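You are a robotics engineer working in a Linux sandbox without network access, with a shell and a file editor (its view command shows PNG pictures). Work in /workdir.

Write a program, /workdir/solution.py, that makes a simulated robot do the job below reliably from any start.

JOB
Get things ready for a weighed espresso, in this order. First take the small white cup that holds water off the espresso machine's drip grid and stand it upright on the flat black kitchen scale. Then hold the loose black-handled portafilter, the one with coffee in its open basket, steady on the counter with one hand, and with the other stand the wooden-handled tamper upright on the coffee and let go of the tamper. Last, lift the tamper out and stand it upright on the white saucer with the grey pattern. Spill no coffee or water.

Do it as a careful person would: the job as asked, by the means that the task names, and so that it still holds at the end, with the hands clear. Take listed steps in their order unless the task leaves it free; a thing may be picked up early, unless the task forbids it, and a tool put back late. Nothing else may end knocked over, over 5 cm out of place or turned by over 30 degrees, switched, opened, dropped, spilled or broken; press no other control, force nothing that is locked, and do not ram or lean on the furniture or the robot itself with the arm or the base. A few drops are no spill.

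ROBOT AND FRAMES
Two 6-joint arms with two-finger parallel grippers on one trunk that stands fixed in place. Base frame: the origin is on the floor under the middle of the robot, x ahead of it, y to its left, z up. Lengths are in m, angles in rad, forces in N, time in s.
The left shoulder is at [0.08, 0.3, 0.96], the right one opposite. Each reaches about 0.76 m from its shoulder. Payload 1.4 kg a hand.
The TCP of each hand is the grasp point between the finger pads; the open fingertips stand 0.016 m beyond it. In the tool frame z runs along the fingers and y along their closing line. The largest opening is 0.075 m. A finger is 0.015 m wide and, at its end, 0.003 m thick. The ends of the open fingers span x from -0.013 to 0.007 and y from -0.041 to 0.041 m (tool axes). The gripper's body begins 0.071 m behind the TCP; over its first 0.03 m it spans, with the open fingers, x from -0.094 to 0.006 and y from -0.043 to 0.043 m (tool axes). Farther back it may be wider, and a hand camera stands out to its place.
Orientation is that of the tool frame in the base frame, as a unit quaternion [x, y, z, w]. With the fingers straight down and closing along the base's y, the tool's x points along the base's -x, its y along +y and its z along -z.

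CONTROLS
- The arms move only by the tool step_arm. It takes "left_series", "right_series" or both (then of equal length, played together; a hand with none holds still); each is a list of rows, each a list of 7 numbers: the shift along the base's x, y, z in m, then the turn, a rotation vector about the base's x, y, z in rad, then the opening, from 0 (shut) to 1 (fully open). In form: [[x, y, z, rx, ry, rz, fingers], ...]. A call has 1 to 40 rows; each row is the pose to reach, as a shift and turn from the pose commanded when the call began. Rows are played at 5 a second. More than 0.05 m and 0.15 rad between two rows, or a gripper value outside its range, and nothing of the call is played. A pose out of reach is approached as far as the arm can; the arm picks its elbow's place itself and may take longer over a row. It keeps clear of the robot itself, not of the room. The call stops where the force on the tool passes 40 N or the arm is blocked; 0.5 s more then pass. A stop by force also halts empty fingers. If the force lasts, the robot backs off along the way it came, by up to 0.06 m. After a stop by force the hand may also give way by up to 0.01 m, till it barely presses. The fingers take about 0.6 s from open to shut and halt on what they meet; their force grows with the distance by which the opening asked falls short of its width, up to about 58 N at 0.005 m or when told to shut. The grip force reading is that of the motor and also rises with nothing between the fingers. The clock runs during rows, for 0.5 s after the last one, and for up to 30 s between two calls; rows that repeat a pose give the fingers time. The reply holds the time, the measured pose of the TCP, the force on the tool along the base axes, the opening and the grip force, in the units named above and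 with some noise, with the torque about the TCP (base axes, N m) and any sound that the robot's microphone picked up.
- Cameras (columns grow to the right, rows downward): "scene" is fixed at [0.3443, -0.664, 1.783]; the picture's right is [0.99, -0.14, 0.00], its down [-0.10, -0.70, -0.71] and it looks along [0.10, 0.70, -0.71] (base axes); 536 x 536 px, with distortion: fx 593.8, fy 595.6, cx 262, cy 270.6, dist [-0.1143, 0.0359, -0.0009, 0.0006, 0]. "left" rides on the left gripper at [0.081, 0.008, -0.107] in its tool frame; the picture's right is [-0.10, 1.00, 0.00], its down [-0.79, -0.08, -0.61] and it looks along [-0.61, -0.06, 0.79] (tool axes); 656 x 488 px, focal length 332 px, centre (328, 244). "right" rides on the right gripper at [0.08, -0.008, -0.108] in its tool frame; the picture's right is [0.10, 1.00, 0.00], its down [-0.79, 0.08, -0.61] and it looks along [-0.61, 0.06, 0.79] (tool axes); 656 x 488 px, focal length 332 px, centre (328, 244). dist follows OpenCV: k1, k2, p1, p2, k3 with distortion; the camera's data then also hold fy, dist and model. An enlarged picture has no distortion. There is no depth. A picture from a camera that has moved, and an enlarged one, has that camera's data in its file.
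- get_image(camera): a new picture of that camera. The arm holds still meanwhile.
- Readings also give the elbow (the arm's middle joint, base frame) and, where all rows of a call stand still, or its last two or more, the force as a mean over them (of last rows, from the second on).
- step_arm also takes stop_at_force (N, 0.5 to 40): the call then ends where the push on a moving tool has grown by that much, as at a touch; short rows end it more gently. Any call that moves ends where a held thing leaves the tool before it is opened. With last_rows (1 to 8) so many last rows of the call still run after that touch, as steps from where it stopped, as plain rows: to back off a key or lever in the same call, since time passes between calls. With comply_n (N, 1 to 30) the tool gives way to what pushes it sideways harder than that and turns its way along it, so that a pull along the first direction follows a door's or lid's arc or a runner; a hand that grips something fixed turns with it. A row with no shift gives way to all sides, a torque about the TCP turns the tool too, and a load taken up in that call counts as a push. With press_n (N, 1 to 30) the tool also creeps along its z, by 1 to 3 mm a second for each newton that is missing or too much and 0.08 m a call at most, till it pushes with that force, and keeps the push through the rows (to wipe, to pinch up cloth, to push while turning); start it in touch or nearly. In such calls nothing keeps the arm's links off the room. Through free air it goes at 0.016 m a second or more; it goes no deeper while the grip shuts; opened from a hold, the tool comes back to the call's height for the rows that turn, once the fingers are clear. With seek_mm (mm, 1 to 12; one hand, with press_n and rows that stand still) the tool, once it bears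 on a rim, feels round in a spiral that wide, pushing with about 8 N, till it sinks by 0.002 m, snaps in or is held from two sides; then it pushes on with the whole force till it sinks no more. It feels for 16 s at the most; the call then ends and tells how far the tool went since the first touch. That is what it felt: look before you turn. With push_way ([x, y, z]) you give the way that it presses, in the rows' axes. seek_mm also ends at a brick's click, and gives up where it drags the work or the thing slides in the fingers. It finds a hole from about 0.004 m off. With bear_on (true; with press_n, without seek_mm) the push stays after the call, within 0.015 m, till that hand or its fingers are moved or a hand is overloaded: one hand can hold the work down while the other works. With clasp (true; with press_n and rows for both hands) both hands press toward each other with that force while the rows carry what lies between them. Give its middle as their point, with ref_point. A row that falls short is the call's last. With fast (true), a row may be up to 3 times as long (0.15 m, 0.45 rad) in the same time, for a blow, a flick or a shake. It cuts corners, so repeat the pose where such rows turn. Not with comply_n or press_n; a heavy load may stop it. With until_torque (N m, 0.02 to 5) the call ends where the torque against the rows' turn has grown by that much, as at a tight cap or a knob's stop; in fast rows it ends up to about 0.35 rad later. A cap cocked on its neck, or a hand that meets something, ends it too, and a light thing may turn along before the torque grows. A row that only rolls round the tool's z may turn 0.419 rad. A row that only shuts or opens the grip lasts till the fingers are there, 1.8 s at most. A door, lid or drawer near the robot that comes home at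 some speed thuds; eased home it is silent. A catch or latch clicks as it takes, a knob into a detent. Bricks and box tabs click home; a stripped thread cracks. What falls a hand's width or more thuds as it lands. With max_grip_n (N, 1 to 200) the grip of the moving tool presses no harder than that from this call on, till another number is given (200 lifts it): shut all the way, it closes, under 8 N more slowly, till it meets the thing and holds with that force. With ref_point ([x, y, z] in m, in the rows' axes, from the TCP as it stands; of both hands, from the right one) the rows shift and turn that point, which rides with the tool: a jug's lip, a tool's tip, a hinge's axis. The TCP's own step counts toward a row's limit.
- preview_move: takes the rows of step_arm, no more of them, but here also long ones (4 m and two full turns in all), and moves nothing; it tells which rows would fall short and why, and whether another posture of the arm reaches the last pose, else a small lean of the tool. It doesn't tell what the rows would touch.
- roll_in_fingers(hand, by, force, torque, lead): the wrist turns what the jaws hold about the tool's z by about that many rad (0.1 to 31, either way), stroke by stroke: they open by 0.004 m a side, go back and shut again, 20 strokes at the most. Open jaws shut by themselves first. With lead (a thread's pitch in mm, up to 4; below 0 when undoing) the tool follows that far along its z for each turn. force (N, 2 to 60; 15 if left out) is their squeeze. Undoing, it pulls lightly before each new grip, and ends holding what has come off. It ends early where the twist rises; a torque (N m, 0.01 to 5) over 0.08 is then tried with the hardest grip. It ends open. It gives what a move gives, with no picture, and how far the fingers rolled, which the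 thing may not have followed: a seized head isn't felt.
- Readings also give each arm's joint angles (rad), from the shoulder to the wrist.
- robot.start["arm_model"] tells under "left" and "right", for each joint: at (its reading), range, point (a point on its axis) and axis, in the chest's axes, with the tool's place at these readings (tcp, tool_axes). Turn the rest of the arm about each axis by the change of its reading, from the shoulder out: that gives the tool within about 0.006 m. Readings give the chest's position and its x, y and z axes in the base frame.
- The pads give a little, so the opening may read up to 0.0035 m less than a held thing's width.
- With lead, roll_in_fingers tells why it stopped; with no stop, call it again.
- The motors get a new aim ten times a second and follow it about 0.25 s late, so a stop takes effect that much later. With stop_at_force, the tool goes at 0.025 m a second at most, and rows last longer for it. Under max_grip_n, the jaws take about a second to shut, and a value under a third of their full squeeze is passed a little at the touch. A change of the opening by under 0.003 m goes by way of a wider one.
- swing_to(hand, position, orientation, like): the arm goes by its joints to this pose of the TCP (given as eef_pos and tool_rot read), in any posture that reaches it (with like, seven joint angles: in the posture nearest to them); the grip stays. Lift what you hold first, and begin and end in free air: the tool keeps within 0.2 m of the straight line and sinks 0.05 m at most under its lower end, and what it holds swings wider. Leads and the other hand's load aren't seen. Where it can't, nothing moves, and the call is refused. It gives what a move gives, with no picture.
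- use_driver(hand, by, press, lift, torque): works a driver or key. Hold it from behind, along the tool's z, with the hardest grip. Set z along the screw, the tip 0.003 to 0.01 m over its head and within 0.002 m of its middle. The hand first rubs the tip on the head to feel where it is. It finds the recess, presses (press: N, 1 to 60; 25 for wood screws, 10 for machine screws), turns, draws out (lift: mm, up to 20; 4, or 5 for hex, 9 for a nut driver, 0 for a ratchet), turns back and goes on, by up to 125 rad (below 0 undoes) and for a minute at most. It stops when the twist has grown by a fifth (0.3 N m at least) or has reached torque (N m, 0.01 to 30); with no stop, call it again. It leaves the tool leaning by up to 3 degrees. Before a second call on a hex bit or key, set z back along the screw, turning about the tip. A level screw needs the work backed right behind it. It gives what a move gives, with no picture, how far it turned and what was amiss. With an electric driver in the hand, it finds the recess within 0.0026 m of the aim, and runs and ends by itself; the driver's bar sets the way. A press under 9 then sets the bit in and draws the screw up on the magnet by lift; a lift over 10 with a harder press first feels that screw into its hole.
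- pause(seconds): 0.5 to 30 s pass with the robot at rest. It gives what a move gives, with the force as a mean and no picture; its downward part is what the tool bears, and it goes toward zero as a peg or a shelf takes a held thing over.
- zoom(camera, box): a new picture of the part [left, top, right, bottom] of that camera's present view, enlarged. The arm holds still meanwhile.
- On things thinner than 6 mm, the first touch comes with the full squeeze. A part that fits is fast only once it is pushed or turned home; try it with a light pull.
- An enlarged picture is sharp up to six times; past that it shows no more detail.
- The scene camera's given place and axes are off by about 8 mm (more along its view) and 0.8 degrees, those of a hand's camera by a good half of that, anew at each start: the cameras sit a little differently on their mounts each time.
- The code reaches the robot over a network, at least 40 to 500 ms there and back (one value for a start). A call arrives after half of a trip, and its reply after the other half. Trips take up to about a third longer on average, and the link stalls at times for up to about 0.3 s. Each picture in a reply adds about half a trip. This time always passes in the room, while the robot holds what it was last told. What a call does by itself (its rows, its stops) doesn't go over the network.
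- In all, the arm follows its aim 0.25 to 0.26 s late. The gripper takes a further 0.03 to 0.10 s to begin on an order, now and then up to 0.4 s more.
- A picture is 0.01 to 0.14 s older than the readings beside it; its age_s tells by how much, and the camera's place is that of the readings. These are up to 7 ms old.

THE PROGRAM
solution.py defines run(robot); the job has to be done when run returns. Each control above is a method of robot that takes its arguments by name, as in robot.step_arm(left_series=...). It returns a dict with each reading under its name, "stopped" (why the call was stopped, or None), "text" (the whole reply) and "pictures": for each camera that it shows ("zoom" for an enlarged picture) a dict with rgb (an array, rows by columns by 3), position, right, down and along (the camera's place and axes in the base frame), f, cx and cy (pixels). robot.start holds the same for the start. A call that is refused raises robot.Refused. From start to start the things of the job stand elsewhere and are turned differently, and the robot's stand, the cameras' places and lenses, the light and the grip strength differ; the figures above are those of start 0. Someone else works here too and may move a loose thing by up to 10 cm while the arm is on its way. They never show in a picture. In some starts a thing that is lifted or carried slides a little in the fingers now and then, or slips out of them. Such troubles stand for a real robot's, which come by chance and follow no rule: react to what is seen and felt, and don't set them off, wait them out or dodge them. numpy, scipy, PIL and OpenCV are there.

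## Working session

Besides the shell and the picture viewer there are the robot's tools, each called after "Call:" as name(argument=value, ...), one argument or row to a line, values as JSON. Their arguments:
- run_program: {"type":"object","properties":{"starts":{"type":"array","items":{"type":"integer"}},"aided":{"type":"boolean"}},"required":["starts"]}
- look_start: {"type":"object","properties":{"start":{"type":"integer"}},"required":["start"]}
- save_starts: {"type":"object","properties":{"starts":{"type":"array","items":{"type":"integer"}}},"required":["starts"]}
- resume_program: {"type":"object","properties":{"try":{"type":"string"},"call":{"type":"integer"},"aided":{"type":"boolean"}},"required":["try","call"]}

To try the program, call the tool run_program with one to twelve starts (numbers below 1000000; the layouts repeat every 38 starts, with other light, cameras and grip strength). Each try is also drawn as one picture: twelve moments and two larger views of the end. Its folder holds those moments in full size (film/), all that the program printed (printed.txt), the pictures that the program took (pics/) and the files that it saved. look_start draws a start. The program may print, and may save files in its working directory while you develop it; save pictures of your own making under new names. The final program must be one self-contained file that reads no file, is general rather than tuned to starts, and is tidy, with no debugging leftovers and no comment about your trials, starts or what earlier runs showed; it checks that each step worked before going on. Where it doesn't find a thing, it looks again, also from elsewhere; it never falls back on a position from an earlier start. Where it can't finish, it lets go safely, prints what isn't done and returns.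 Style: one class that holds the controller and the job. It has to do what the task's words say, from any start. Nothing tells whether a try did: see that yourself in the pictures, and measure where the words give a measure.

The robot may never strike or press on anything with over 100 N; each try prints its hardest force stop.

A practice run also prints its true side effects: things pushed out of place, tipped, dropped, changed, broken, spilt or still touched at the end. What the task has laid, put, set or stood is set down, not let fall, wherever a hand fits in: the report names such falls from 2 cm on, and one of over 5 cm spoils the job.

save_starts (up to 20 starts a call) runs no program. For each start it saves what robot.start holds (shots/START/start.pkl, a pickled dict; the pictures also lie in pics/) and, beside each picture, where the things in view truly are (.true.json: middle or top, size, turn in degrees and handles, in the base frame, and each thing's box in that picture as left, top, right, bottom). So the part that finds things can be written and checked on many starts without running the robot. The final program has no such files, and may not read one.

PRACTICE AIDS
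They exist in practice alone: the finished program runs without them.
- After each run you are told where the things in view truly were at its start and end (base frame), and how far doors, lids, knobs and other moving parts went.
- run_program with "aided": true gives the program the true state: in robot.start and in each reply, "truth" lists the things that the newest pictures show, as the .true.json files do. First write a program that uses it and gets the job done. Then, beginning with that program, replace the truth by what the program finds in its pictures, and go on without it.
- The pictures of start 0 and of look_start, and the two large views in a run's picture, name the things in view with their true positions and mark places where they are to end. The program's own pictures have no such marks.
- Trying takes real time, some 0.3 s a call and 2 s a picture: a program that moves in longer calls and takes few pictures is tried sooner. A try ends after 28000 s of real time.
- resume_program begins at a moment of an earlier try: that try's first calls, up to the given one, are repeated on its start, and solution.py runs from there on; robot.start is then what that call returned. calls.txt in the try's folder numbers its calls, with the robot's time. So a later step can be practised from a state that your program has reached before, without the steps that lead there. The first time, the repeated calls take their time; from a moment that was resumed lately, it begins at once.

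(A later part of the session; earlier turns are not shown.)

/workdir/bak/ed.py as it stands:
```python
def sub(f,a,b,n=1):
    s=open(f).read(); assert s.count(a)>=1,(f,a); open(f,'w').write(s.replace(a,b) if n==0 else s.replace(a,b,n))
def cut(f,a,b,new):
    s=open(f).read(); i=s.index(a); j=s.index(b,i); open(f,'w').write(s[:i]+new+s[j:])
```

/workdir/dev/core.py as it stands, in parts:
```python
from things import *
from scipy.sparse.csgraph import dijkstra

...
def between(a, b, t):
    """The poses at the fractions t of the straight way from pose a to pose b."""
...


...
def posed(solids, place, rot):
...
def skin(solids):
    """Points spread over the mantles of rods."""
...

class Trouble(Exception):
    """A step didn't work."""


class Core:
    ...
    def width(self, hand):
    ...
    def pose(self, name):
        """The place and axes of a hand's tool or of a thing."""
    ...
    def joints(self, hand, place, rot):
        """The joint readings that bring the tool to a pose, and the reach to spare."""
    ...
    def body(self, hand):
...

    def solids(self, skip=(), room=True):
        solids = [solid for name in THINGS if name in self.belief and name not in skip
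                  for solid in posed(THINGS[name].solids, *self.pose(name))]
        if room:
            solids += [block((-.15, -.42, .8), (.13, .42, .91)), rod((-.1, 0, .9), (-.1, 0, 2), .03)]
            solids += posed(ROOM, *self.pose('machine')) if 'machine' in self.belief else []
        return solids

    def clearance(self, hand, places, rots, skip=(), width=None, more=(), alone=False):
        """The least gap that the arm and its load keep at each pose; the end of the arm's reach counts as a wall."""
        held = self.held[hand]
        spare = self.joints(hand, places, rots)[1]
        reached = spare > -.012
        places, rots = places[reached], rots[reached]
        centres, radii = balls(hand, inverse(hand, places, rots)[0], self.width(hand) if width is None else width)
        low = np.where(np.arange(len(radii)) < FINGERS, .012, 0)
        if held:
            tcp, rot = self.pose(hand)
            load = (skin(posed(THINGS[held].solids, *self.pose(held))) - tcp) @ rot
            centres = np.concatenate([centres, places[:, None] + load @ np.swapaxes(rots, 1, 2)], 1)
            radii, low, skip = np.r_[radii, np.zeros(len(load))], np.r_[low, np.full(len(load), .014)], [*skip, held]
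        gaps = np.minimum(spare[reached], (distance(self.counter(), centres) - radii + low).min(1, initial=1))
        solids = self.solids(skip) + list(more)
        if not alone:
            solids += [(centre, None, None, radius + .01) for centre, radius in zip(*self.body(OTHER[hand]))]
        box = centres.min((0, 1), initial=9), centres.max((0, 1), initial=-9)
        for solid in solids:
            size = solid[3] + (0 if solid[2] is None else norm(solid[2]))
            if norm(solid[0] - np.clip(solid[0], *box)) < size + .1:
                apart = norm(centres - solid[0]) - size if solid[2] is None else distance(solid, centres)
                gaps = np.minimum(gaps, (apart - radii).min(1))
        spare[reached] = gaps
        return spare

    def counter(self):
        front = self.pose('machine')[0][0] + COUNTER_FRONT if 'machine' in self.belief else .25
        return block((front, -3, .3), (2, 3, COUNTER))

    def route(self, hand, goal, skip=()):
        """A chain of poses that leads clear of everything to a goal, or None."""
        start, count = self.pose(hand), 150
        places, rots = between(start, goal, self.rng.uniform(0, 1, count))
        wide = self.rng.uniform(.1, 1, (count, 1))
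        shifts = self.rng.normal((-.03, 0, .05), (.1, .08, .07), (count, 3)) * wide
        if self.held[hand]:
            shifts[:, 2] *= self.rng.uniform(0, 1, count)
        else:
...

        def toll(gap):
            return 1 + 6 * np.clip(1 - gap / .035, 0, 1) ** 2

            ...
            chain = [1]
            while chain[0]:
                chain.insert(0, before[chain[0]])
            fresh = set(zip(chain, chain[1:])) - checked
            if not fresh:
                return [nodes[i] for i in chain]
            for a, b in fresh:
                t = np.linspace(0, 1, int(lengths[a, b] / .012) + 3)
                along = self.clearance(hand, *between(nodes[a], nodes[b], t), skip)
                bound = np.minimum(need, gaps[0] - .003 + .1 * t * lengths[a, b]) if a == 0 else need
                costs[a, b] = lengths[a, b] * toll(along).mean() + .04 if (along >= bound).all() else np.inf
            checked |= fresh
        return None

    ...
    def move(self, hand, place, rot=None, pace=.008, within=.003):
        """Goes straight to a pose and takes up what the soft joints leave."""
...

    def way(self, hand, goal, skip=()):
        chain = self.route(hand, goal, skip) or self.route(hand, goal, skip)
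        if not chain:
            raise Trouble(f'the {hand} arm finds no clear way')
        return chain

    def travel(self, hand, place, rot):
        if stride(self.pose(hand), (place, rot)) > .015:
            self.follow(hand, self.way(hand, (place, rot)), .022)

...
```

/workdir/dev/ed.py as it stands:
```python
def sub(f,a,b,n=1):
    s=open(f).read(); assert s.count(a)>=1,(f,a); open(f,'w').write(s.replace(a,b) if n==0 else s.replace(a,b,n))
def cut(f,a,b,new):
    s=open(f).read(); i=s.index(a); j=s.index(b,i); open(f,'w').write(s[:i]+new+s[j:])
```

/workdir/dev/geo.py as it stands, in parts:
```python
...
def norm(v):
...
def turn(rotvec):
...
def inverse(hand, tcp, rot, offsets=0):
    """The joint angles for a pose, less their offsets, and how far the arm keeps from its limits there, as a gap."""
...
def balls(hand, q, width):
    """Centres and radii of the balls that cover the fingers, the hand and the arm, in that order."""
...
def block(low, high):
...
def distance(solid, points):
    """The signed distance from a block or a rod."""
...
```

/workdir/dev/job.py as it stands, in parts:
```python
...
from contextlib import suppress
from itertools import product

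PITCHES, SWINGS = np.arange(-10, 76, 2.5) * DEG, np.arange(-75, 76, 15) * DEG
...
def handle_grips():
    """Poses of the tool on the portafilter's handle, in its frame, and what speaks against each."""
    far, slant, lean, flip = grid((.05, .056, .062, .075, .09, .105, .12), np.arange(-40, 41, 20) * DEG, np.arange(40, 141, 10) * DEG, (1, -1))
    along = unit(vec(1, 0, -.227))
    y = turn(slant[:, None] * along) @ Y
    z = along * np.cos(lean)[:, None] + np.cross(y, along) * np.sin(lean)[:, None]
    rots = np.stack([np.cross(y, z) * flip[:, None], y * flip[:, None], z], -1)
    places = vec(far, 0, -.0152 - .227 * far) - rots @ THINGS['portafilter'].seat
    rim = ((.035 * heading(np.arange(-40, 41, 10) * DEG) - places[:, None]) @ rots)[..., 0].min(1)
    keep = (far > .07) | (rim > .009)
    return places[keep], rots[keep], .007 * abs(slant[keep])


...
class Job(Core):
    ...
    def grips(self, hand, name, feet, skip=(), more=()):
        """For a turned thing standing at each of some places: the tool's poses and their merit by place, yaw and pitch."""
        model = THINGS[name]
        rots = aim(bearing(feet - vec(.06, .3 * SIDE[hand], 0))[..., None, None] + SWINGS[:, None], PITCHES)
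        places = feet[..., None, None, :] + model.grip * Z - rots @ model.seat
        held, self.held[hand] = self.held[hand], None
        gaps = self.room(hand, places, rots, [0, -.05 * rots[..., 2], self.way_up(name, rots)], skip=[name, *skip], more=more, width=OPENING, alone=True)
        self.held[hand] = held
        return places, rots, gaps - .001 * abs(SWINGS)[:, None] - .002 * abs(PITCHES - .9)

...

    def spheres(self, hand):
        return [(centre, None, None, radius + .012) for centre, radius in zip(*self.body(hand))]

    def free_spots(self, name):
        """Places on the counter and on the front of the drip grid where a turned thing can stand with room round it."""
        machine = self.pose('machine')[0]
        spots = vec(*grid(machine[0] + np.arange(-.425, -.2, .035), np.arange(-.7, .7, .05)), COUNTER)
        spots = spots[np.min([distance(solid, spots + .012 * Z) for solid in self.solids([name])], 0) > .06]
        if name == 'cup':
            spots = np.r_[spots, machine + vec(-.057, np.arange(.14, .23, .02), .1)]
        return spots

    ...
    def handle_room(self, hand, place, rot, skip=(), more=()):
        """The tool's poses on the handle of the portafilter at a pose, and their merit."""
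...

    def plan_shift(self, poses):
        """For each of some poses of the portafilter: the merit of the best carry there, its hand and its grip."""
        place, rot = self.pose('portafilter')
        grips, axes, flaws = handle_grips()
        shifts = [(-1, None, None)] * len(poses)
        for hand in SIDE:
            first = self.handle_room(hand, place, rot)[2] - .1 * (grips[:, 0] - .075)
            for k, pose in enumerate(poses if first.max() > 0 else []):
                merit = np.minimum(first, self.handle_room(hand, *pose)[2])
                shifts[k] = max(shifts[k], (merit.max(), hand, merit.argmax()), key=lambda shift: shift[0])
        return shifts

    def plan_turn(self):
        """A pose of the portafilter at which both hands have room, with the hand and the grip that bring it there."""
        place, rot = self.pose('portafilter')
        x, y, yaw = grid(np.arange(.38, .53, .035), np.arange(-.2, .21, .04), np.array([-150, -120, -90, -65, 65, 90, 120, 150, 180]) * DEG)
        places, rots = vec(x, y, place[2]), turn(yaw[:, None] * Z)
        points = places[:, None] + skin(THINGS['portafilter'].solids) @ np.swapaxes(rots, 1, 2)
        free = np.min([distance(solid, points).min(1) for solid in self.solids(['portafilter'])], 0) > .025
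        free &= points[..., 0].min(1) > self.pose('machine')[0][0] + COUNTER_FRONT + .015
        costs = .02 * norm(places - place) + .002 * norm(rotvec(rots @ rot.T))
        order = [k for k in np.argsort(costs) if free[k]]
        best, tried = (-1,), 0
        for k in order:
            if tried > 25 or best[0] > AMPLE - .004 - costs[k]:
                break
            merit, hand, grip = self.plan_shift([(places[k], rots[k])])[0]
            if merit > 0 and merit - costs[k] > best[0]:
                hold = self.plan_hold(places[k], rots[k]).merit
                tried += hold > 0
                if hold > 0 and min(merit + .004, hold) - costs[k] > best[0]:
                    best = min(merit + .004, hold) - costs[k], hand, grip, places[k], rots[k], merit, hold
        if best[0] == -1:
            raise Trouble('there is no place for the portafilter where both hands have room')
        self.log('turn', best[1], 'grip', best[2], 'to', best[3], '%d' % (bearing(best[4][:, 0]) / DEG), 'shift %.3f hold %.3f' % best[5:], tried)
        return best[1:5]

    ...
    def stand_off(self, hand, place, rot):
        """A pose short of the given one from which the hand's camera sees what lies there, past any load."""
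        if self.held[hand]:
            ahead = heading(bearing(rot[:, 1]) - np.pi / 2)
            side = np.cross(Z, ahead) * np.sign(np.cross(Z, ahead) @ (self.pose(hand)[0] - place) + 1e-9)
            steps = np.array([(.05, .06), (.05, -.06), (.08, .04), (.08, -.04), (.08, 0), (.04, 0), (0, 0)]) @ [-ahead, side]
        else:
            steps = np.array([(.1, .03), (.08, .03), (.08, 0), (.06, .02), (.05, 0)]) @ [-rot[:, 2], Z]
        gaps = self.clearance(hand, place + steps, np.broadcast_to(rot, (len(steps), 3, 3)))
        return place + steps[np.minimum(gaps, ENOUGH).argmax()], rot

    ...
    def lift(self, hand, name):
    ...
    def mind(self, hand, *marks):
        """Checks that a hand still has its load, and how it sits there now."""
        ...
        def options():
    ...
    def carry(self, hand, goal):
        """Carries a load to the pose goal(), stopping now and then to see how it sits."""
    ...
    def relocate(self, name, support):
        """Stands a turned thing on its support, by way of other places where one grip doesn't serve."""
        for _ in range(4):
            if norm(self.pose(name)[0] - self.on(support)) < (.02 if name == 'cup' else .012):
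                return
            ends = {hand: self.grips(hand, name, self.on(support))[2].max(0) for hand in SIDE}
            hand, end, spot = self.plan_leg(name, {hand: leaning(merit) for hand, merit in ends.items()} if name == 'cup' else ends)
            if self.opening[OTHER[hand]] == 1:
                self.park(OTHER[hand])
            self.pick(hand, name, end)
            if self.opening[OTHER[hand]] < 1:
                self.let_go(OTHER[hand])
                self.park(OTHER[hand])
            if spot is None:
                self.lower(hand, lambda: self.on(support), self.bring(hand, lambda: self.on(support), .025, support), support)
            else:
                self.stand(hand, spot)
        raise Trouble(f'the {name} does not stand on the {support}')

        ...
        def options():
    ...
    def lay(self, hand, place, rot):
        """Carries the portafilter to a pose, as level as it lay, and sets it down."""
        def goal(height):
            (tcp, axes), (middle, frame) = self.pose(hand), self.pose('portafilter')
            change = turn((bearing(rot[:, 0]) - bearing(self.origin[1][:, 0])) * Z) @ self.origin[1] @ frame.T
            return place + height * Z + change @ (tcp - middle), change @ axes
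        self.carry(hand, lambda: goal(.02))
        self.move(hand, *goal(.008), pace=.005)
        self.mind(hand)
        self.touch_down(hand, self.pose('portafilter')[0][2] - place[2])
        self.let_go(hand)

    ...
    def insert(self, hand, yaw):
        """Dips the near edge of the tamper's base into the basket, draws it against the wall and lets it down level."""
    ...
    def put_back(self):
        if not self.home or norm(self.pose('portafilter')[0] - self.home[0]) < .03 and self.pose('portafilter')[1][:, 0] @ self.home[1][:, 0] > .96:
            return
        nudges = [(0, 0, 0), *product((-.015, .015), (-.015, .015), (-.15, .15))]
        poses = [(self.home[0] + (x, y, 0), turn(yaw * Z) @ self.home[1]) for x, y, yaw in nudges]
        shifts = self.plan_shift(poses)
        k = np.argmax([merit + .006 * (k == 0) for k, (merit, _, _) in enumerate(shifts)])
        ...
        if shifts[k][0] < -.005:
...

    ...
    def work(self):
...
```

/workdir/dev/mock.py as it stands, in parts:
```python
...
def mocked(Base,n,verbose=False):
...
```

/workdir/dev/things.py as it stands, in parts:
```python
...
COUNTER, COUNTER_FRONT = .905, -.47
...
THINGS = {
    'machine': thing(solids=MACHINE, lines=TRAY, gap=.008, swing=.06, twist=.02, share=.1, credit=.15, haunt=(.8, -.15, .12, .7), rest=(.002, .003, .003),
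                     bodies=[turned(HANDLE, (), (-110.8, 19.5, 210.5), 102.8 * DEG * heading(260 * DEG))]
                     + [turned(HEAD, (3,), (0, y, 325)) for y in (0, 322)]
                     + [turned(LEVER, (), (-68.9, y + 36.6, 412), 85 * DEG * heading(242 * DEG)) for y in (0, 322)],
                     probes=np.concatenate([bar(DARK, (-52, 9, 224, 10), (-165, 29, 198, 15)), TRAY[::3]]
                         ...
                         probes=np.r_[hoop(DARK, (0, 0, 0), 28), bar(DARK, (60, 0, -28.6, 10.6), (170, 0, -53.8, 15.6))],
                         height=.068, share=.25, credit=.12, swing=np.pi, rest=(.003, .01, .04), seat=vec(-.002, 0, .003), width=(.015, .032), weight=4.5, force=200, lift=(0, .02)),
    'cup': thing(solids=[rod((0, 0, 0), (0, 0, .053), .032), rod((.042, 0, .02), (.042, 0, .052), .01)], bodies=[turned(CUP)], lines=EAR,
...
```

```bash
cd /workdir/dev; python - <<'E'
from ed import *
cut('core.py','    def clearance(self','    def counter(self)','''    def load(self, hand):
        """The name of what a hand holds and points on its skin in the tool's frame, or None."""
        name, (tcp, rot) = self.held[hand], self.pose(hand)
        return name and (name, (skin(posed(THINGS[name].solids, *self.pose(name))) - tcp) @ rot)

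    def clearance(self, hand, places, rots, load=None, skip=(), more=(), width=None, alone=False):
        """The least gap that the arm and its load keep at each pose; the end of the arm's reach counts as a wall."""
        spare = self.joints(hand, places, rots)[1]
        reached = spare > -.012
        places, rots = places[reached], rots[reached]
        centres, radii = balls(hand, inverse(hand, places, rots)[0], self.width(hand) if width is None else width)
        low = np.where(np.arange(len(radii)) < FINGERS, .012, 0)
        if load:
            name, points = load
            centres = np.concatenate([centres, places[:, None] + points @ np.swapaxes(rots, 1, 2)], 1)
            radii, low, skip = np.r_[radii, np.zeros(len(points))], np.r_[low, np.full(len(points), .014)], [*skip, name]
        gaps = np.minimum(spare[reached], (distance(self.counter(), centres) - radii + low).min(1, initial=1))
        solids = self.solids(skip) + list(more) + ([] if alone else self.spheres(OTHER[hand]))
        box = centres.min((0, 1), initial=9), centres.max((0, 1), initial=-9)
        for solid in solids:
            size = solid[3] + (0 if solid[2] is None else norm(solid[2]))
            if norm(solid[0] - np.clip(solid[0], *box)) < size + .1:
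                apart = norm(centres - solid[0]) - size if solid[2] is None else distance(solid, centres)
                gaps = np.minimum(gaps, (apart - radii).min(1))
        spare[reached] = gaps
        return spare

''')
sub('core.py','''    def solids(self, skip=(), room=True):''','''    def spheres(self, hand):
        return [(centre, None, None, radius + .011) for centre, radius in zip(*self.body(hand))]

    def solids(self, skip=(), room=True):''')
cut('job.py','    def spheres(self, hand):','    def free_spots','')
cut('core.py','    def route(self','        def toll(gap)','''    def route(self, hand, start, goal, count, rise, **options):
        """A chain of poses that leads clear of everything from start to goal, or None. It tries count poses; rise scales their lift."""
        places, rots = between(start, goal, self.rng.uniform(0, 1, count))
        wide = self.rng.uniform(.1, 1, (count, 1))
        places = places + self.rng.normal((-.03, 0, .05), (.1, .08, .07), (count, 3)) * wide * (1, 1, rise)
        if not options['load']:
            rots = turn(rots[..., 1] * self.rng.normal(0, .4, (count, 1)) * wide) @ rots
        rots = turn(Z * self.rng.normal(0, .5, (count, 1)) * wide) @ rots
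        exits = [(place + step, rot) for place, rot in (start, goal) for step in (-.06 * rot[:, 2], .05 * Z) if rise]
        places, rots = map(np.array, zip(start, goal, *exits, *zip(places, rots)))
        gaps = self.clearance(hand, places, rots, **options)
        if gaps[1] < -.006:
            return None
        need = min(.01 if count < 200 else .005, gaps[1] - .003)
        keep = np.r_[True, True, gaps[2:] > max(need + .004, .004)]
        nodes, gaps = list(zip(places[keep], rots[keep])), gaps[keep]

''')
sub('core.py',"along = self.clearance(hand, *between(nodes[a], nodes[b], t), skip)","along = self.clearance(hand, *between(nodes[a], nodes[b], t), **options)")
cut('core.py','    def way(self','    def travel','''    def way(self, hand, goal):
        load = self.load(hand)
        for count, rise in product((150, 400), rises(load)):
            chain = self.route(hand, self.pose(hand), goal, count, rise, load=load)
            if chain:
                return chain
        raise Trouble(f'the {hand} arm finds no clear way')

''')
sub('core.py','''class Trouble(Exception):''','''def rises(load):
    """How much a way may rise, in the order to try. The portafilter skims the counter; only a grip near its basket can bear it up."""
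    if load and load[0] == 'portafilter':
        return (0, .6) if norm(load[1][:8].mean(0)) < .079 else (0,)
    return (.6,) if load else (1,)


class Trouble(Exception):''')
sub('core.py','from scipy.sparse','from itertools import product\nfrom scipy.sparse')
sub('job.py','''        held, self.held[hand] = self.held[hand], None
''','')
sub('job.py','''        self.held[hand] = held
''','')
sub('job.py',"np.broadcast_to(rot, (len(steps), 3, 3)))","np.broadcast_to(rot, (len(steps), 3, 3)), self.load(hand))")
E
python - <<'E'
from job import *
p,R,f=handle_grips(); S=skin(THINGS['portafilter'].solids)
d=norm(S[:8].mean(0)-p); far=p[:,0]
for lo,hi in (0,.056),(.056,.068),(.068,.08): k=(far>lo)&(far<=hi); print(lo,hi,k.sum(),d[k].min(),d[k].max())
print(np.unique(np.round(far,3))[:30])
E
```

```text
0 0.056 70 0.06457176422115782 0.07098410451333105
0.056 0.068 60 0.0708425296694597 0.07627674724364913
0.068 0.08 110 0.08050871957786217 0.08669891761984114
[0.048 0.049 0.05  0.051 0.052 0.053 0.054 0.055 0.056 0.057 0.058 0.059
 0.06  0.061 0.062 0.063 0.064 0.072 0.073 0.074 0.075 0.076 0.077 0.078
 0.079 0.087 0.088 0.089 0.09  0.091]
```

```bash
cd /workdir/dev; python - <<'E'
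from ed import *
sub('job.py','(.05, .056, .062, .075,','(.05, .056, .075,')
cut('core.py','def rises(load):','class Trouble','''def droops(load):
    """Whether the load is the portafilter, held so far from its basket that this needs the counter under it."""
    return bool(load) and load[0] == 'portafilter' and norm(load[1][:8].mean(0)) > .076


def rises(load):
    """How much a way with a load may rise, in the order to try."""
    if load and load[0] == 'portafilter':
        return (0,) if droops(load) else (0, .6)
    return (.6,) if load else (1,)


''')
sub('core.py','''        solids = self.solids(skip) + list(more) +''','''        if droops(load):
            gaps = np.minimum(gaps, centres[:, -len(points):, 0].min(1) - self.front() + .025)
        solids = self.solids(skip) + list(more) +''')
cut('core.py','    def counter(self):','    def route(','''    def front(self):
        return self.pose('machine')[0][0] + COUNTER_FRONT if 'machine' in self.belief else .25

    def counter(self):
        return block((self.front(), -3, .3), (2, 3, COUNTER))

''')
sub('things.py','weight=4.5, force=200, lift=(0, .02)','weight=4.5, force=200, lift=(0, .011)')
cut('job.py','    def plan_shift(','    def plan_turn','''    def plan_shift(self, place, rot, least=0):
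        """The best carry of the portafilter to a pose, if its merit is over the least: that merit, the hand and the grip."""
        grips, axes, _ = handle_grips()
        up, options = THINGS['portafilter'].lift[1] * Z, []
        for hand in SIDE:
            (starts, frames, first), (ends, rots, last) = self.handle_room(hand, *self.pose('portafilter')), self.handle_room(hand, place, rot)
            merits = np.minimum(first, last) + np.interp(grips[:, 0], (.06, .07, .12), (.006, 0, -.005)) * (np.minimum(first, last) > 0)
            options += [(merits[i], hand, i, (starts[i] + up, frames[i]), (ends[i] + up, rots[i])) for i in np.argsort(-merits)[:3] if merits[i] > least]
        for merit, hand, i, start, end in sorted(options, key=lambda option: -option[0]):
            load = 'portafilter', (skin(THINGS['portafilter'].solids) - grips[i]) @ axes[i]
            if any(self.route(hand, start, end, 150, rise, load=load, width=.022, alone=True) for rise in rises(load)):
                return merit, hand, i
        return -1, None, None

''')
sub('job.py',"self.pose('machine')[0][0] + COUNTER_FRONT + .015","self.front() + .015")
sub('job.py',"""self.plan_shift([(places[k], rots[k])])[0]
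            if merit > 0 and merit - costs[k] > best[0]:""","""self.plan_shift(places[k], rots[k], max(0, best[0] + costs[k]))
            if hand:""")
sub('job.py',"shifts = self.plan_shift(poses)","shifts = [self.plan_shift(*pose, -.005) for pose in poses]")
sub('job.py',"self.carry(hand, lambda: goal(.02))\n        self.move(hand, *goal(.008), pace=.005)\n        self.mind(hand)\n","self.carry(hand, lambda: goal(THINGS['portafilter'].lift[1]))\n        self.move(hand, *goal(.008), pace=.005)\n        self.mind(hand)\n")
sub('job.py',"< (.02 if name == 'cup' else .012)","< (.035 if name == 'cup' else .014)")
E
cat > /tmp/m2.py <<'E'
import sys,io,contextlib; sys.path.insert(0,'/workdir/dev')
from mock import *
from job import *
n=int(sys.argv[1]); b=mocked(Job,n,True)
way=b.way
def w(hand,goal):
    try: return way(hand,goal)
    except Trouble:
        l=b.load(hand); s=b.pose(hand)
        print('NOWAY',hand,l and l[0],'from',s[0],np.round(inverse(hand,*s)[0]/DEG),'to',goal[0],np.round(inverse(hand,*goal)[0]/DEG),'gaps',b.clearance(hand,np.array([s[0],goal[0]]),np.array([s[1],goal[1]]),l),'reach',inverse(hand,*s)[1],inverse(hand,*goal)[1])
        print('   line',np.round(b.clearance(hand,*between(s,goal,np.linspace(0,1,15)),l)*1e3)); sys.exit()
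b.way=w; b.work()
E
export OMP_NUM_THREADS=1 OPENBLAS_NUM_THREADS=1; (python /tmp/m2.py 11 | grep -v '^miss\|^take' | tail -5 > /tmp/o11) & python /tmp/m2.py 20 | grep -v '^miss' | tail -5; wait; cat /tmp/o11
```

```text
take portafilter left (np.int64(0),) 0.0237
take portafilter left (np.int64(0),) 0.0237
take tamper right (np.int64(2), np.int64(24)) 0.0167
NOWAY right None from [ 0.31 -0.3   1.13] [  0. -13.  82.  81.  90.   0.] to [0.4305 0.0153 1.0322] [ 48.  35.  50.  70. 122.  49.] gaps [0.0253 0.025 ] reach 0.025326846219977075 0.0633939680192568
   line [ 25.  31.  10.  -7. -17. -16.  -2.  -6. -23. -50. -63. -36.  -9.   7.  25.]
bring [53.3354  0.    ] 0.0246
plan tamper right None 0.0244 pitch 55
bring [91.8439  0.    ] 0.0249
NOWAY right tamper from [ 0.462  -0.002   1.0042] [ 33.  34.  58.  58.  71. -29.] to [ 0.503  -0.2257  1.0011] [11. 17. 85. 44. 95.  7.] gaps [0.033 0.014] reach 0.1000087813723881 0.1537819107256091
   line [ 33.  17.   1. -14. -26. -32. -22. -32. -31. -23.  -6.  11.  24.  15.  14.]
```

```bash
cd /workdir/dev; wc -l *.py; cat core.py
```

```text
   436 core.py
    84 debug.py
     4 ed.py
   154 geo.py
   528 job.py
    31 kin.py
    56 lib.py
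     8 main_aided.py
    39 mock.py
    17 offline.py
    14 ortho.py
    11 rec.py
   227 see.py
    58 things.py
    10 truth.py
   121 vis.py
  1798 total
from things import *
from itertools import product
from scipy.sparse.csgraph import dijkstra

CAMERAS = ('scene', 'left', 'right')
OFFSET_SPREAD = np.array([.018, .018, .018, .055, .055, .055])
FINGER = np.array([(6.5, 23.2, -52.7), (6.5, 21.7, -48), (6.5, 15.7, -33.6), (6.5, 11.5, -23.6), (6.5, 7.7, -14.9),
                   (6.5, 5.6, -5.2), (6.5, 4, 5), (6.5, 2, 14.8), (3, 0, 14.7), (-4.4, 0, 13.3), (-8.9, 0, 8.7),
                   (-16, 0, .9), (-25.3, 0, -13.1), (-33.5, 0, -26.1)]) / 1000


def between(a, b, t):
    """The poses at the fractions t of the straight way from pose a to pose b."""
    t = np.asarray(t)[:, None]
    return a[0] + (b[0] - a[0]) * t, turn(rotvec(b[1] @ a[1].T) * t) @ a[1]


def stride(a, b):
    """The length of the way between two poses, a radian counting as 0.2 m."""
    return max(norm(b[0] - a[0]), .2 * norm(rotvec(b[1] @ a[1].T)))


def posed(solids, place, rot):
    return [(place + rot @ centre, rot @ axes, half, radius) for centre, axes, half, radius in solids]


def skin(solids):
    """Points spread over the mantles of rods."""
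    ring = heading(np.arange(8) * np.pi / 4)
    return np.concatenate([centre + (ring * radius + z * Z) @ axes.T for centre, axes, half, radius in solids
                           for z in np.linspace(-half[2], half[2], 2 + int(half[2] / .025))])


def droops(load):
    """Whether the load is the portafilter, held so far from its basket that this needs the counter under it."""
    return bool(load) and load[0] == 'portafilter' and norm(load[1][:8].mean(0)) > .076


def rises(load):
    """How much a way with a load may rise, in the order to try."""
    if load and load[0] == 'portafilter':
        return (0,) if droops(load) else (0, .6)
    return (.6,) if load else (1,)


class Trouble(Exception):
    """A step didn't work."""


class Core:
    def __init__(self, robot):
        self.robot, self.read = robot, dict(robot.start)
        self.rng = np.random.default_rng(0)
        self.opening = dict.fromkeys(SIDE, 1.)
        self.lag = {hand: np.zeros(6) for hand in SIDE}
        self.held, self.weight = dict.fromkeys(SIDE), dict.fromkeys(SIDE, 0)
        self.slot = {name: slice(6 * i, 6 * i + 6) for i, name in enumerate([*CAMERAS, *THINGS, 'left joints', 'right joints'])}
        self.belief, self.cov = {}, np.zeros((6 * len(self.slot),) * 2)
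        self.offsets, self.mount = {hand: np.zeros(6) for hand in SIDE}, {}
        self.restart('scene', np.zeros(3), np.eye(3), vec(.009, .009, .009, .014, .014, .014))
        for hand in SIDE:
            self.restart(hand, np.zeros(3), np.eye(3), vec(.005, .005, .005, .01, .01, .01))
            spread = np.zeros((len(self.cov), 6))
            spread[self.slot[hand + ' joints']] = np.diag(OFFSET_SPREAD)
            spread[self.slot[hand]][:3] = -jacobian(hand, inverse(hand, *self.reading(hand))[0])[:3] * OFFSET_SPREAD
            self.cov += spread @ spread.T
            view, (tcp, rot) = make_view(robot.start['pictures'][hand]), self.reading(hand)
            self.mount[hand] = SimpleNamespace(eye=(view.eye - tcp) @ rot, axes=view.axes @ rot, shift=np.zeros(3), quality=0)
            self.view(hand, robot.start['pictures'][hand])

    # What is known, in one Kalman filter: each thing's pose, each camera's error and the offsets of the joints' readings.

    def restart(self, name, place, rot, spread):
        at = self.slot[name]
        self.belief[name], self.cov[at], self.cov[:, at] = (place, rot), 0, 0
        self.cov[at, at] = np.diag(spread ** 2)

    def reading(self, hand):
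        return np.array(self.read[hand + '_eef_pos']), Rotation.from_quat(self.read[hand + '_tool_rot']).as_matrix()

    def width(self, hand):
        return self.read[hand + '_gripper_width']

    def corrected(self, camera, place, rot):
        """Where a hand's tool or the scene camera truly is when it is said to be at a pose."""
        shift, error = self.belief[camera]
        if camera in SIDE:
            places, rots, _ = forward(camera, inverse(camera, place, rot)[0] + np.outer((0, 1), self.offsets[camera]))
            place, rot = place + places[1] - places[0], rots[1]
        return place + shift, error @ rot

    def pose(self, name):
        """The place and axes of a hand's tool or of a thing."""
        return self.corrected(name, *self.reading(name)) if name in SIDE else self.belief[name]

    def attached(self, camera, said, point):
        """How the pose of something at a point depends on the state, if it is fixed to a tool or camera said to be at a pose."""
        slopes, lever = np.zeros((6, len(self.cov))), np.eye(6)
        lever[:3, 3:] = -np.cross(np.eye(3), point - said[0])
        slopes[:, self.slot[camera]] = lever
        if camera in SIDE:
            slopes[:, self.slot[camera + ' joints']] = lever @ jacobian(camera, inverse(camera, *said)[0] + self.offsets[camera])
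        return slopes

    def sensitivity(self, view, name):
        """How the pose at which a view shows a thing depends on the state."""
        return np.eye(len(self.cov))[self.slot[name]] - self.attached(view.camera, view.said, self.pose(name)[0])

    def learn(self, view, name, found):
        place, rot = self.pose(name)
        ray = found.place - view.eye
        noise = found.cov + np.diag(vec(.0003, .0003, .0003, .02, .02, .02) ** 2)
        noise[:3, :3] += np.outer(ray, ray) * .008 ** 2 + np.eye(3) * (ray @ ray) * .003 ** 2
        slopes = self.sensitivity(view, name)
        gain = self.cov @ slopes.T @ np.linalg.inv(slopes @ self.cov @ slopes.T + noise)
        steps = gain @ np.r_[found.place - place, rotvec(found.rot @ rot.T)]
        for key, (place, rot) in self.belief.items():
            step = steps[self.slot[key]]
            self.belief[key] = place + step[:3], turn(step[3:]) @ rot
        self.offsets = {hand: self.offsets[hand] + steps[self.slot[hand + ' joints']] for hand in SIDE}
        self.cov -= gain @ slopes @ self.cov
        self.cov = (self.cov + self.cov.T) / 2
        self.correct(view)

    # Seeing

    def view(self, camera, picture=None):
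        view = make_view(picture or self.robot.get_image(camera=camera)['pictures'][camera])
        view.camera, view.said, view.mounting = camera, (view.eye, np.eye(3)), (np.zeros(3), view.axes)
        if camera in SIDE:
            mount, eye, rot = self.mount[camera], view.eye, view.axes.T @ self.mount[camera].axes
            view.eye, view.axes = mount.eye + mount.shift, mount.axes
            if mount.quality < .8 and self.opening[camera] == 1:
                self.calibrate(view)
            finger = np.r_[FINGER, [(-.05, 0, -.06), (.0065, .026, -.072)]] + Y * self.width(camera) / 2
            palm = np.array([(.007, .07, -.062), (.007, -.07, -.062), (-.03, -.07, -.1), (-.03, .07, -.1)])
            for part in finger, finger * (1, -1, 1), palm:
                cv2.fillPoly(view.free, [np.rint(project(view, part)).astype(np.int32)], 0)
            view.free = cv2.erode(view.free, np.ones((9, 9)))
            view.said, view.mounting = (eye - rot @ mount.eye, rot), (view.eye, view.axes)
        self.correct(view)
        return view

    def correct(self, view):
        place, rot = self.corrected(view.camera, *view.said)
        view.eye, view.axes = place + rot @ view.mounting[0], view.mounting[1] @ rot.T

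    def calibrate(self, view):
        """Finds how a hand's camera sits on its mount, from the outline of the open fingers."""
        mount = self.mount[view.camera]
        line = FINGER + Y * self.width(view.camera) / 2
        points = (line[:-1, None] + np.diff(line, axis=0)[:, None] * np.arange(.125, 1, .25)[:, None]).reshape(-1, 3)
        outs = unit(np.cross(points - mount.eye, np.repeat(np.diff(line, axis=0), 4, 0)))
        points, outs = np.r_[points, points * (1, -1, 1)], np.r_[outs, outs * (1, -1, 1)]
        view.eye, fixed = mount.eye, vec(.005, .005, .005, 1e-5, 1e-5, 1e-5)
        for step in align(view, points, outs, np.zeros(3), np.diag(fixed ** 2), self.rng):
            found = fit(view, lambda place, rot: (points + place, outs, 1), step[:3], np.eye(3), fixed)
            if found.quality > mount.quality:
                mount.shift, mount.quality = -found.place, found.quality
        view.eye = mount.eye + mount.shift

    def hidden(self, view, points, name):
        """Which points of a thing the arms or other things hide."""
        way = view.eye - points
        length, way = norm(way), unit(way)
        rays = points[:, None] + way[:, None] * np.minimum(np.geomspace(.006, .6, 32), length[:, None] - .02)[..., None]
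        hidden = np.any([(distance(solid, rays) < 0).any(1) for solid in [self.counter(), *self.solids([name], False)]], 0)
        for hand in set(SIDE) - {view.camera}:
            centres, radii = self.body(hand)
            along = np.clip(((centres - points[:, None]) * way[:, None]).sum(-1), 0, length[:, None])
            hidden |= (norm(points[:, None] + way[:, None] * along[..., None] - centres) < radii).any(1)
        return hidden

    def edges(self, view, name):
        def edges(place, rot):
            points, outs = outline(THINGS[name], (view.eye - place) @ rot, max(.4 * THINGS[name].gap, 2 * norm(view.eye - place) / view.focus[0]))
            points, outs = place + points @ rot.T, outs @ rot.T
            seen = (sample(view.free, project(view, points)) > .99) & ~self.hidden(view, points, name)
            return points[seen], outs[seen], seen.mean()
        return edges

    def match(self, view, name, place, rot, cov):
        """The best fit of a thing's model near a pose, or None. Its merit falls with its distance from that pose."""
        edges, matches = self.edges(view, name), []
        points, outs, share = edges(place, rot)
        for step in align(view, points, outs, place, cov, self.rng) if len(points) > 15 else []:
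            found = fit(view, edges, place + step[:3], turn(step[3:]) @ rot, 2 * np.sqrt(np.diag(cov)))
            if found and found.share > .6 * share:
                step = np.r_[found.place - place, rotvec(found.rot @ rot.T)]
                found.quality += THINGS[name].credit
                found.merit = found.quality - .008 * step @ np.linalg.solve(cov + found.cov, step)
                matches.append(found)
        best = max(matches, key=lambda found: found.merit, default=None)
        self.note(view, name, matches, best)
        return best

    def detect(self, view, name, centre, span):
        """The best match of a thing's colours and edges within span of centre (x, y, z, yaw), or None."""
        model, best = THINGS[name], None
        gap = model.gap * np.clip(norm(centre[:3] - view.eye) / .4, .6, 1)
        slopes = self.attached(view.camera, view.said, view.eye)[3:5]
        tilt = np.sqrt(np.diag(slopes @ self.cov @ slopes.T).max()) + .01
        for place, score in search(view, model.probes, centre, span, gap, self.rng):
            ray = place[:3] - view.eye
            cov = np.diag(vec(.005, .005, .005, tilt, tilt, model.twist) ** 2)
            cov[:3, :3] += np.outer(ray, ray) * min(.05, norm(span[:3]) / norm(ray) / 2) ** 2 * (view.camera in SIDE)
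            found = score > .2 and self.match(view, name, place[:3], turn(place[3] * Z), cov)
            if found and found.quality > .7 + .08 * (name == 'cup' and view.camera == 'scene') and score > .25 * found.share > .08:
                found.merit += .4 * score
                best = max(best or found, found, key=lambda found: found.merit)
                if found.merit > 1.1:
                    break
        return best

    def note(self, *a):
        pass

    def look(self, view, name, about=False):
        """Looks for a thing where it should be, and if asked round about. Tells whether it was found; None if that place is out of sight."""
        place, rot = self.pose(name)
        slopes = self.sensitivity(view, name)
        cov = slopes @ self.cov @ slopes.T + np.diag(vec(.002, .002, .002, .015, .015, .03) ** 2)
        sight = self.edges(view, name)(place, rot)[2] / THINGS[name].share
        if sight < (.3 if np.trace(cov[:3, :3]) < .008 ** 2 else 1):
            return None
        found = self.match(view, name, place, rot, cov * 1.5)
        if not found or found.quality < .8:
            if sight < 1:
                return None
            loose = vec(.008, .008, .008, .15, .15, .15) if name in self.held.values() else vec(.01, .01, .003, .02, .02, THINGS[name].twist * 2)
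            wider = self.match(view, name, place, rot, cov * 1.5 + np.diag(loose ** 2))
            if wider and (not found or wider.quality > found.quality + .08):
                found = wider
        if about and (not found or found.quality < .7):
            span = np.r_[3 * np.sqrt(np.diag(cov))[:3] + (.1, .1, 0), THINGS[name].swing]
            found = self.detect(view, name, np.r_[place, bearing(rot[:, 0])], span) or found
        if not found or found.quality < .62:
            return False
        miss = np.r_[found.place - place, rotvec(found.rot @ rot.T)]
        if miss @ np.linalg.solve(cov + found.cov, miss) > 16:
            if found.quality < .7 or name == 'machine' and view.camera in SIDE:
                return False
            self.log('   MOVED', name, miss)
            self.doubt(name, *2 * miss * (1 if name in self.held.values() else vec(1, 1, 0, 0, 0, 1)))
        self.learn(view, name, found)
        return True

    def find(self, view, name):
        """Searches a view for a thing whose place is unknown, in the part of the room where it belongs."""
        model = THINGS[name]
        x, y, dx, dy = model.haunt
        centre = vec(x, y, model.height) + (COUNTER * Z if name == 'machine' else self.pose('machine')[0])
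        found = self.detect(view, name, np.r_[centre, 0], vec(dx, dy, .02 * (view.camera in SIDE), model.swing))
        if found:
            self.put(name, np.r_[found.place[:2], COUNTER + model.height], found.rot, .1)
            self.learn(view, name, found)
        return bool(found)

    def doubt(self, name, *spread):
        self.cov[self.slot[name], self.slot[name]] += np.diag(np.square(spread))

    def put(self, name, place, rot, spread):
        """Starts the estimate of a standing thing afresh."""
        self.restart(name, place, turn(bearing(rot[:, 0]) * Z), vec(spread, spread, *THINGS[name].rest, spread * 10))

    # Reach and room

    def joints(self, hand, place, rot):
        """The joint readings that bring the tool to a pose, and the reach to spare."""
        shift, error = self.belief[hand]
        return inverse(hand, place - shift, error.T @ rot, self.offsets[hand])

    def body(self, hand):
        return balls(hand, inverse(hand, *self.pose(hand))[0], self.width(hand))

    def spheres(self, hand):
        return [(centre, None, None, radius + .011) for centre, radius in zip(*self.body(hand))]

    def solids(self, skip=(), room=True):
        solids = [solid for name in THINGS if name in self.belief and name not in skip
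                  for solid in posed(THINGS[name].solids, *self.pose(name))]
        if room:
            solids += [block((-.15, -.42, .8), (.13, .42, .91)), rod((-.1, 0, .9), (-.1, 0, 2), .03)]
            solids += posed(ROOM, *self.pose('machine')) if 'machine' in self.belief else []
        return solids

    def load(self, hand):
        """The name of what a hand holds and points on its skin in the tool's frame, or None."""
        name, (tcp, rot) = self.held[hand], self.pose(hand)
        return name and (name, (skin(posed(THINGS[name].solids, *self.pose(name))) - tcp) @ rot)

    def clearance(self, hand, places, rots, load=None, skip=(), more=(), width=None, alone=False):
        """The least gap that the arm and its load keep at each pose; the end of the arm's reach counts as a wall."""
        spare = self.joints(hand, places, rots)[1]
        reached = spare > -.012
        places, rots = places[reached], rots[reached]
        centres, radii = balls(hand, inverse(hand, places, rots)[0], self.width(hand) if width is None else width)
        low = np.where(np.arange(len(radii)) < FINGERS, .012, 0)
        if load:
            name, points = load
            centres = np.concatenate([centres, places[:, None] + points @ np.swapaxes(rots, 1, 2)], 1)
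            radii, low, skip = np.r_[radii, np.zeros(len(points))], np.r_[low, np.full(len(points), .014)], [*skip, name]
        gaps = np.minimum(spare[reached], (distance(self.counter(), centres) - radii + low).min(1, initial=1))
        if droops(load):
            gaps = np.minimum(gaps, centres[:, -len(points):, 0].min(1) - self.front() + .025)
        solids = self.solids(skip) + list(more) + ([] if alone else self.spheres(OTHER[hand]))
        box = centres.min((0, 1), initial=9), centres.max((0, 1), initial=-9)
        for solid in solids:
            size = solid[3] + (0 if solid[2] is None else norm(solid[2]))
            if norm(solid[0] - np.clip(solid[0], *box)) < size + .1:
                apart = norm(centres - solid[0]) - size if solid[2] is None else distance(solid, centres)
                gaps = np.minimum(gaps, (apart - radii).min(1))
        spare[reached] = gaps
        return spare

    def front(self):
        return self.pose('machine')[0][0] + COUNTER_FRONT if 'machine' in self.belief else .25

    def counter(self):
        return block((self.front(), -3, .3), (2, 3, COUNTER))

    def route(self, hand, start, goal, count, rise, **options):
        """A chain of poses that leads clear of everything from start to goal, or None. It tries count poses; rise scales their lift."""
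        places, rots = between(start, goal, self.rng.uniform(0, 1, count))
        wide = self.rng.uniform(.1, 1, (count, 1))
        places = places + self.rng.normal((-.03, 0, .05), (.1, .08, .07), (count, 3)) * wide * (1, 1, rise)
        if not options['load']:
            rots = turn(rots[..., 1] * self.rng.normal(0, .4, (count, 1)) * wide) @ rots
        rots = turn(Z * self.rng.normal(0, .5, (count, 1)) * wide) @ rots
        exits = [(place + step, rot) for place, rot in (start, goal) for step in (-.06 * rot[:, 2], .05 * Z) if rise]
        places, rots = map(np.array, zip(start, goal, *exits, *zip(places, rots)))
        gaps = self.clearance(hand, places, rots, **options)
        if gaps[1] < -.006:
            return None
        need = min(.01 if count < 200 else .005, gaps[1] - .003)
        keep = np.r_[True, True, gaps[2:] > max(need + .004, .004)]
        nodes, gaps = list(zip(places[keep], rots[keep])), gaps[keep]

        def toll(gap):
            return 1 + 6 * np.clip(1 - gap / .035, 0, 1) ** 2

        cosine = (np.einsum('aij,bij->ab', rots[keep], rots[keep]) - 1) / 2
        lengths = np.maximum(norm(places[keep][:, None] - places[keep]), .2 * np.arccos(np.clip(cosine, -1, 1)))
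        costs, checked = lengths + .04, set()
        while len(checked) < 400:
            total, before = dijkstra(costs, indices=0, return_predecessors=True)
            if np.isinf(total[1]):
                break
            chain = [1]
            while chain[0]:
                chain.insert(0, before[chain[0]])
            fresh = set(zip(chain, chain[1:])) - checked
            if not fresh:
                return [nodes[i] for i in chain]
            for a, b in fresh:
                t = np.linspace(0, 1, int(lengths[a, b] / .012) + 3)
                along = self.clearance(hand, *between(nodes[a], nodes[b], t), **options)
                bound = np.minimum(need, gaps[0] - .003 + .1 * t * lengths[a, b]) if a == 0 else need
                costs[a, b] = lengths[a, b] * toll(along).mean() + .04 if (along >= bound).all() else np.inf
            checked |= fresh
        return None

    # Moving

    def send(self, hand, rows, **options):
        """One call of step_arm; what the hand carries goes along, and both grow less certain."""
        joints, said, (tcp, rot) = np.array(self.read[hand + '_joint angles']), self.reading(hand), self.pose(hand)
        reply = self.robot.step_arm(**{hand + '_series': np.asarray(rows, float).tolist()}, **options)
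        self.read.update(reply)
        if reply['stopped']:
            self.lag[hand], self.weight[hand] = np.zeros(6), 0
        at, drift = self.slot[hand], vec(.002, .002, .003, .006, .006, .006) ** 2
        travel = min(2, abs(self.read[hand + '_joint angles'] - joints).sum())
        noise = np.zeros((len(self.cov), 6))
        noise[at] = np.diag(drift * travel) ** .5
        if self.held[hand]:
            load, (place, axes) = self.slot[self.held[hand]], self.pose(self.held[hand])
            change = self.pose(hand)[1] @ rot.T
            self.belief[self.held[hand]] = self.pose(hand)[0] + change @ (place - tcp), change @ axes
            slopes, after = np.eye(len(self.cov)), self.attached(hand, self.reading(hand), self.pose(self.held[hand])[0])
            slopes[load] = np.kron(np.eye(2), change) @ (slopes[load] - self.attached(hand, said, place)) + after
            self.cov, noise[load] = slopes @ self.cov @ slopes.T, after @ noise
            self.doubt(self.held[hand], .001, .001, .001, .015, .015, .015)
        self.cov += noise @ noise.T
        return reply['stopped']

    def follow(self, hand, chain, pace, bear=True):
        """Plays a chain of poses, each joint led by its play and by its sag under the load that the hand is to bear."""
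        marks = np.cumsum([0] + [stride(a, b) + 1e-9 for a, b in zip(chain, chain[1:])])
        count = int(marks[-1] / pace * 1.25) + 1
        speed = np.minimum(np.minimum(np.arange(count) + 1, count - np.arange(count)), max(1, min(4, count / 5)))
        ways = np.cumsum(speed) / speed.sum() * marks[-1]
        legs = np.clip(np.searchsorted(marks, ways) - 1, 0, len(chain) - 2)
        poses = [between(chain[i], chain[i + 1], [(way - marks[i]) / (marks[i + 1] - marks[i])]) for i, way in zip(legs, ways)]
        q = inverse(hand, *self.reading(hand))[0]
        targets = eased(np.r_[[q], self.joints(hand, *map(np.concatenate, zip(*poses)))[0]])
        weight = THINGS[self.held[hand]].weight if self.held[hand] and bear else 0
        for part in np.array_split(targets, len(targets) // 34 + 1):
            tcp, rot, _ = forward(hand, q + self.lag[hand] + sag(hand, q, self.weight[hand]))
            rows = []
            for target in [*part] + [part[-1]] * (1 + int(abs(weight - self.weight[hand]) / .9)):
                going = abs(target - q) > .0008
                self.lag[hand], q = np.where(going, np.sign(target - q) * PLAY, self.lag[hand]), np.where(going, target, q)
                self.weight[hand] += np.clip(weight - self.weight[hand], -.9, .9)
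                place, axes, _ = forward(hand, q + self.lag[hand] + sag(hand, q, self.weight[hand]))
                rows.append([*(place - tcp), *rotvec(axes @ rot.T), self.opening[hand]])
            if self.send(hand, rows):
                raise Trouble(f'the {hand} arm was {self.read["stopped"]}')

    def move(self, hand, place, rot=None, pace=.008, within=.003):
        """Goes straight to a pose and takes up what the soft joints leave."""
        goal = place, self.pose(hand)[1] if rot is None else rot
        for tries in range(4):
            tcp, rot = self.pose(hand)
            if stride((place + (tcp - place) * (1, 1, .6), rot), goal) < within * (1 + tries / 3):
                break
            self.follow(hand, [(tcp, rot), goal], pace)

    def way(self, hand, goal):
        load = self.load(hand)
        for count, rise in product((150, 400), rises(load)):
            chain = self.route(hand, self.pose(hand), goal, count, rise, load=load)
            if chain:
                return chain
        raise Trouble(f'the {hand} arm finds no clear way')

    def travel(self, hand, place, rot):
        if stride(self.pose(hand), (place, rot)) > .015:
            self.follow(hand, self.way(hand, (place, rot)), .022)

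    def fingers(self, hand, width, force=200):
        self.opening[hand] = width / OPENING
        self.send(hand, [[0] * 6 + [self.opening[hand]]] * (6 if force < 200 else 2), max_grip_n=force)

    def park(self, hand, yaw=0, pitch=60 * DEG):
        self.travel(hand, vec(.06, .3 * SIDE[hand], 1.13) + .25 * heading(yaw), aim(yaw, pitch))
```

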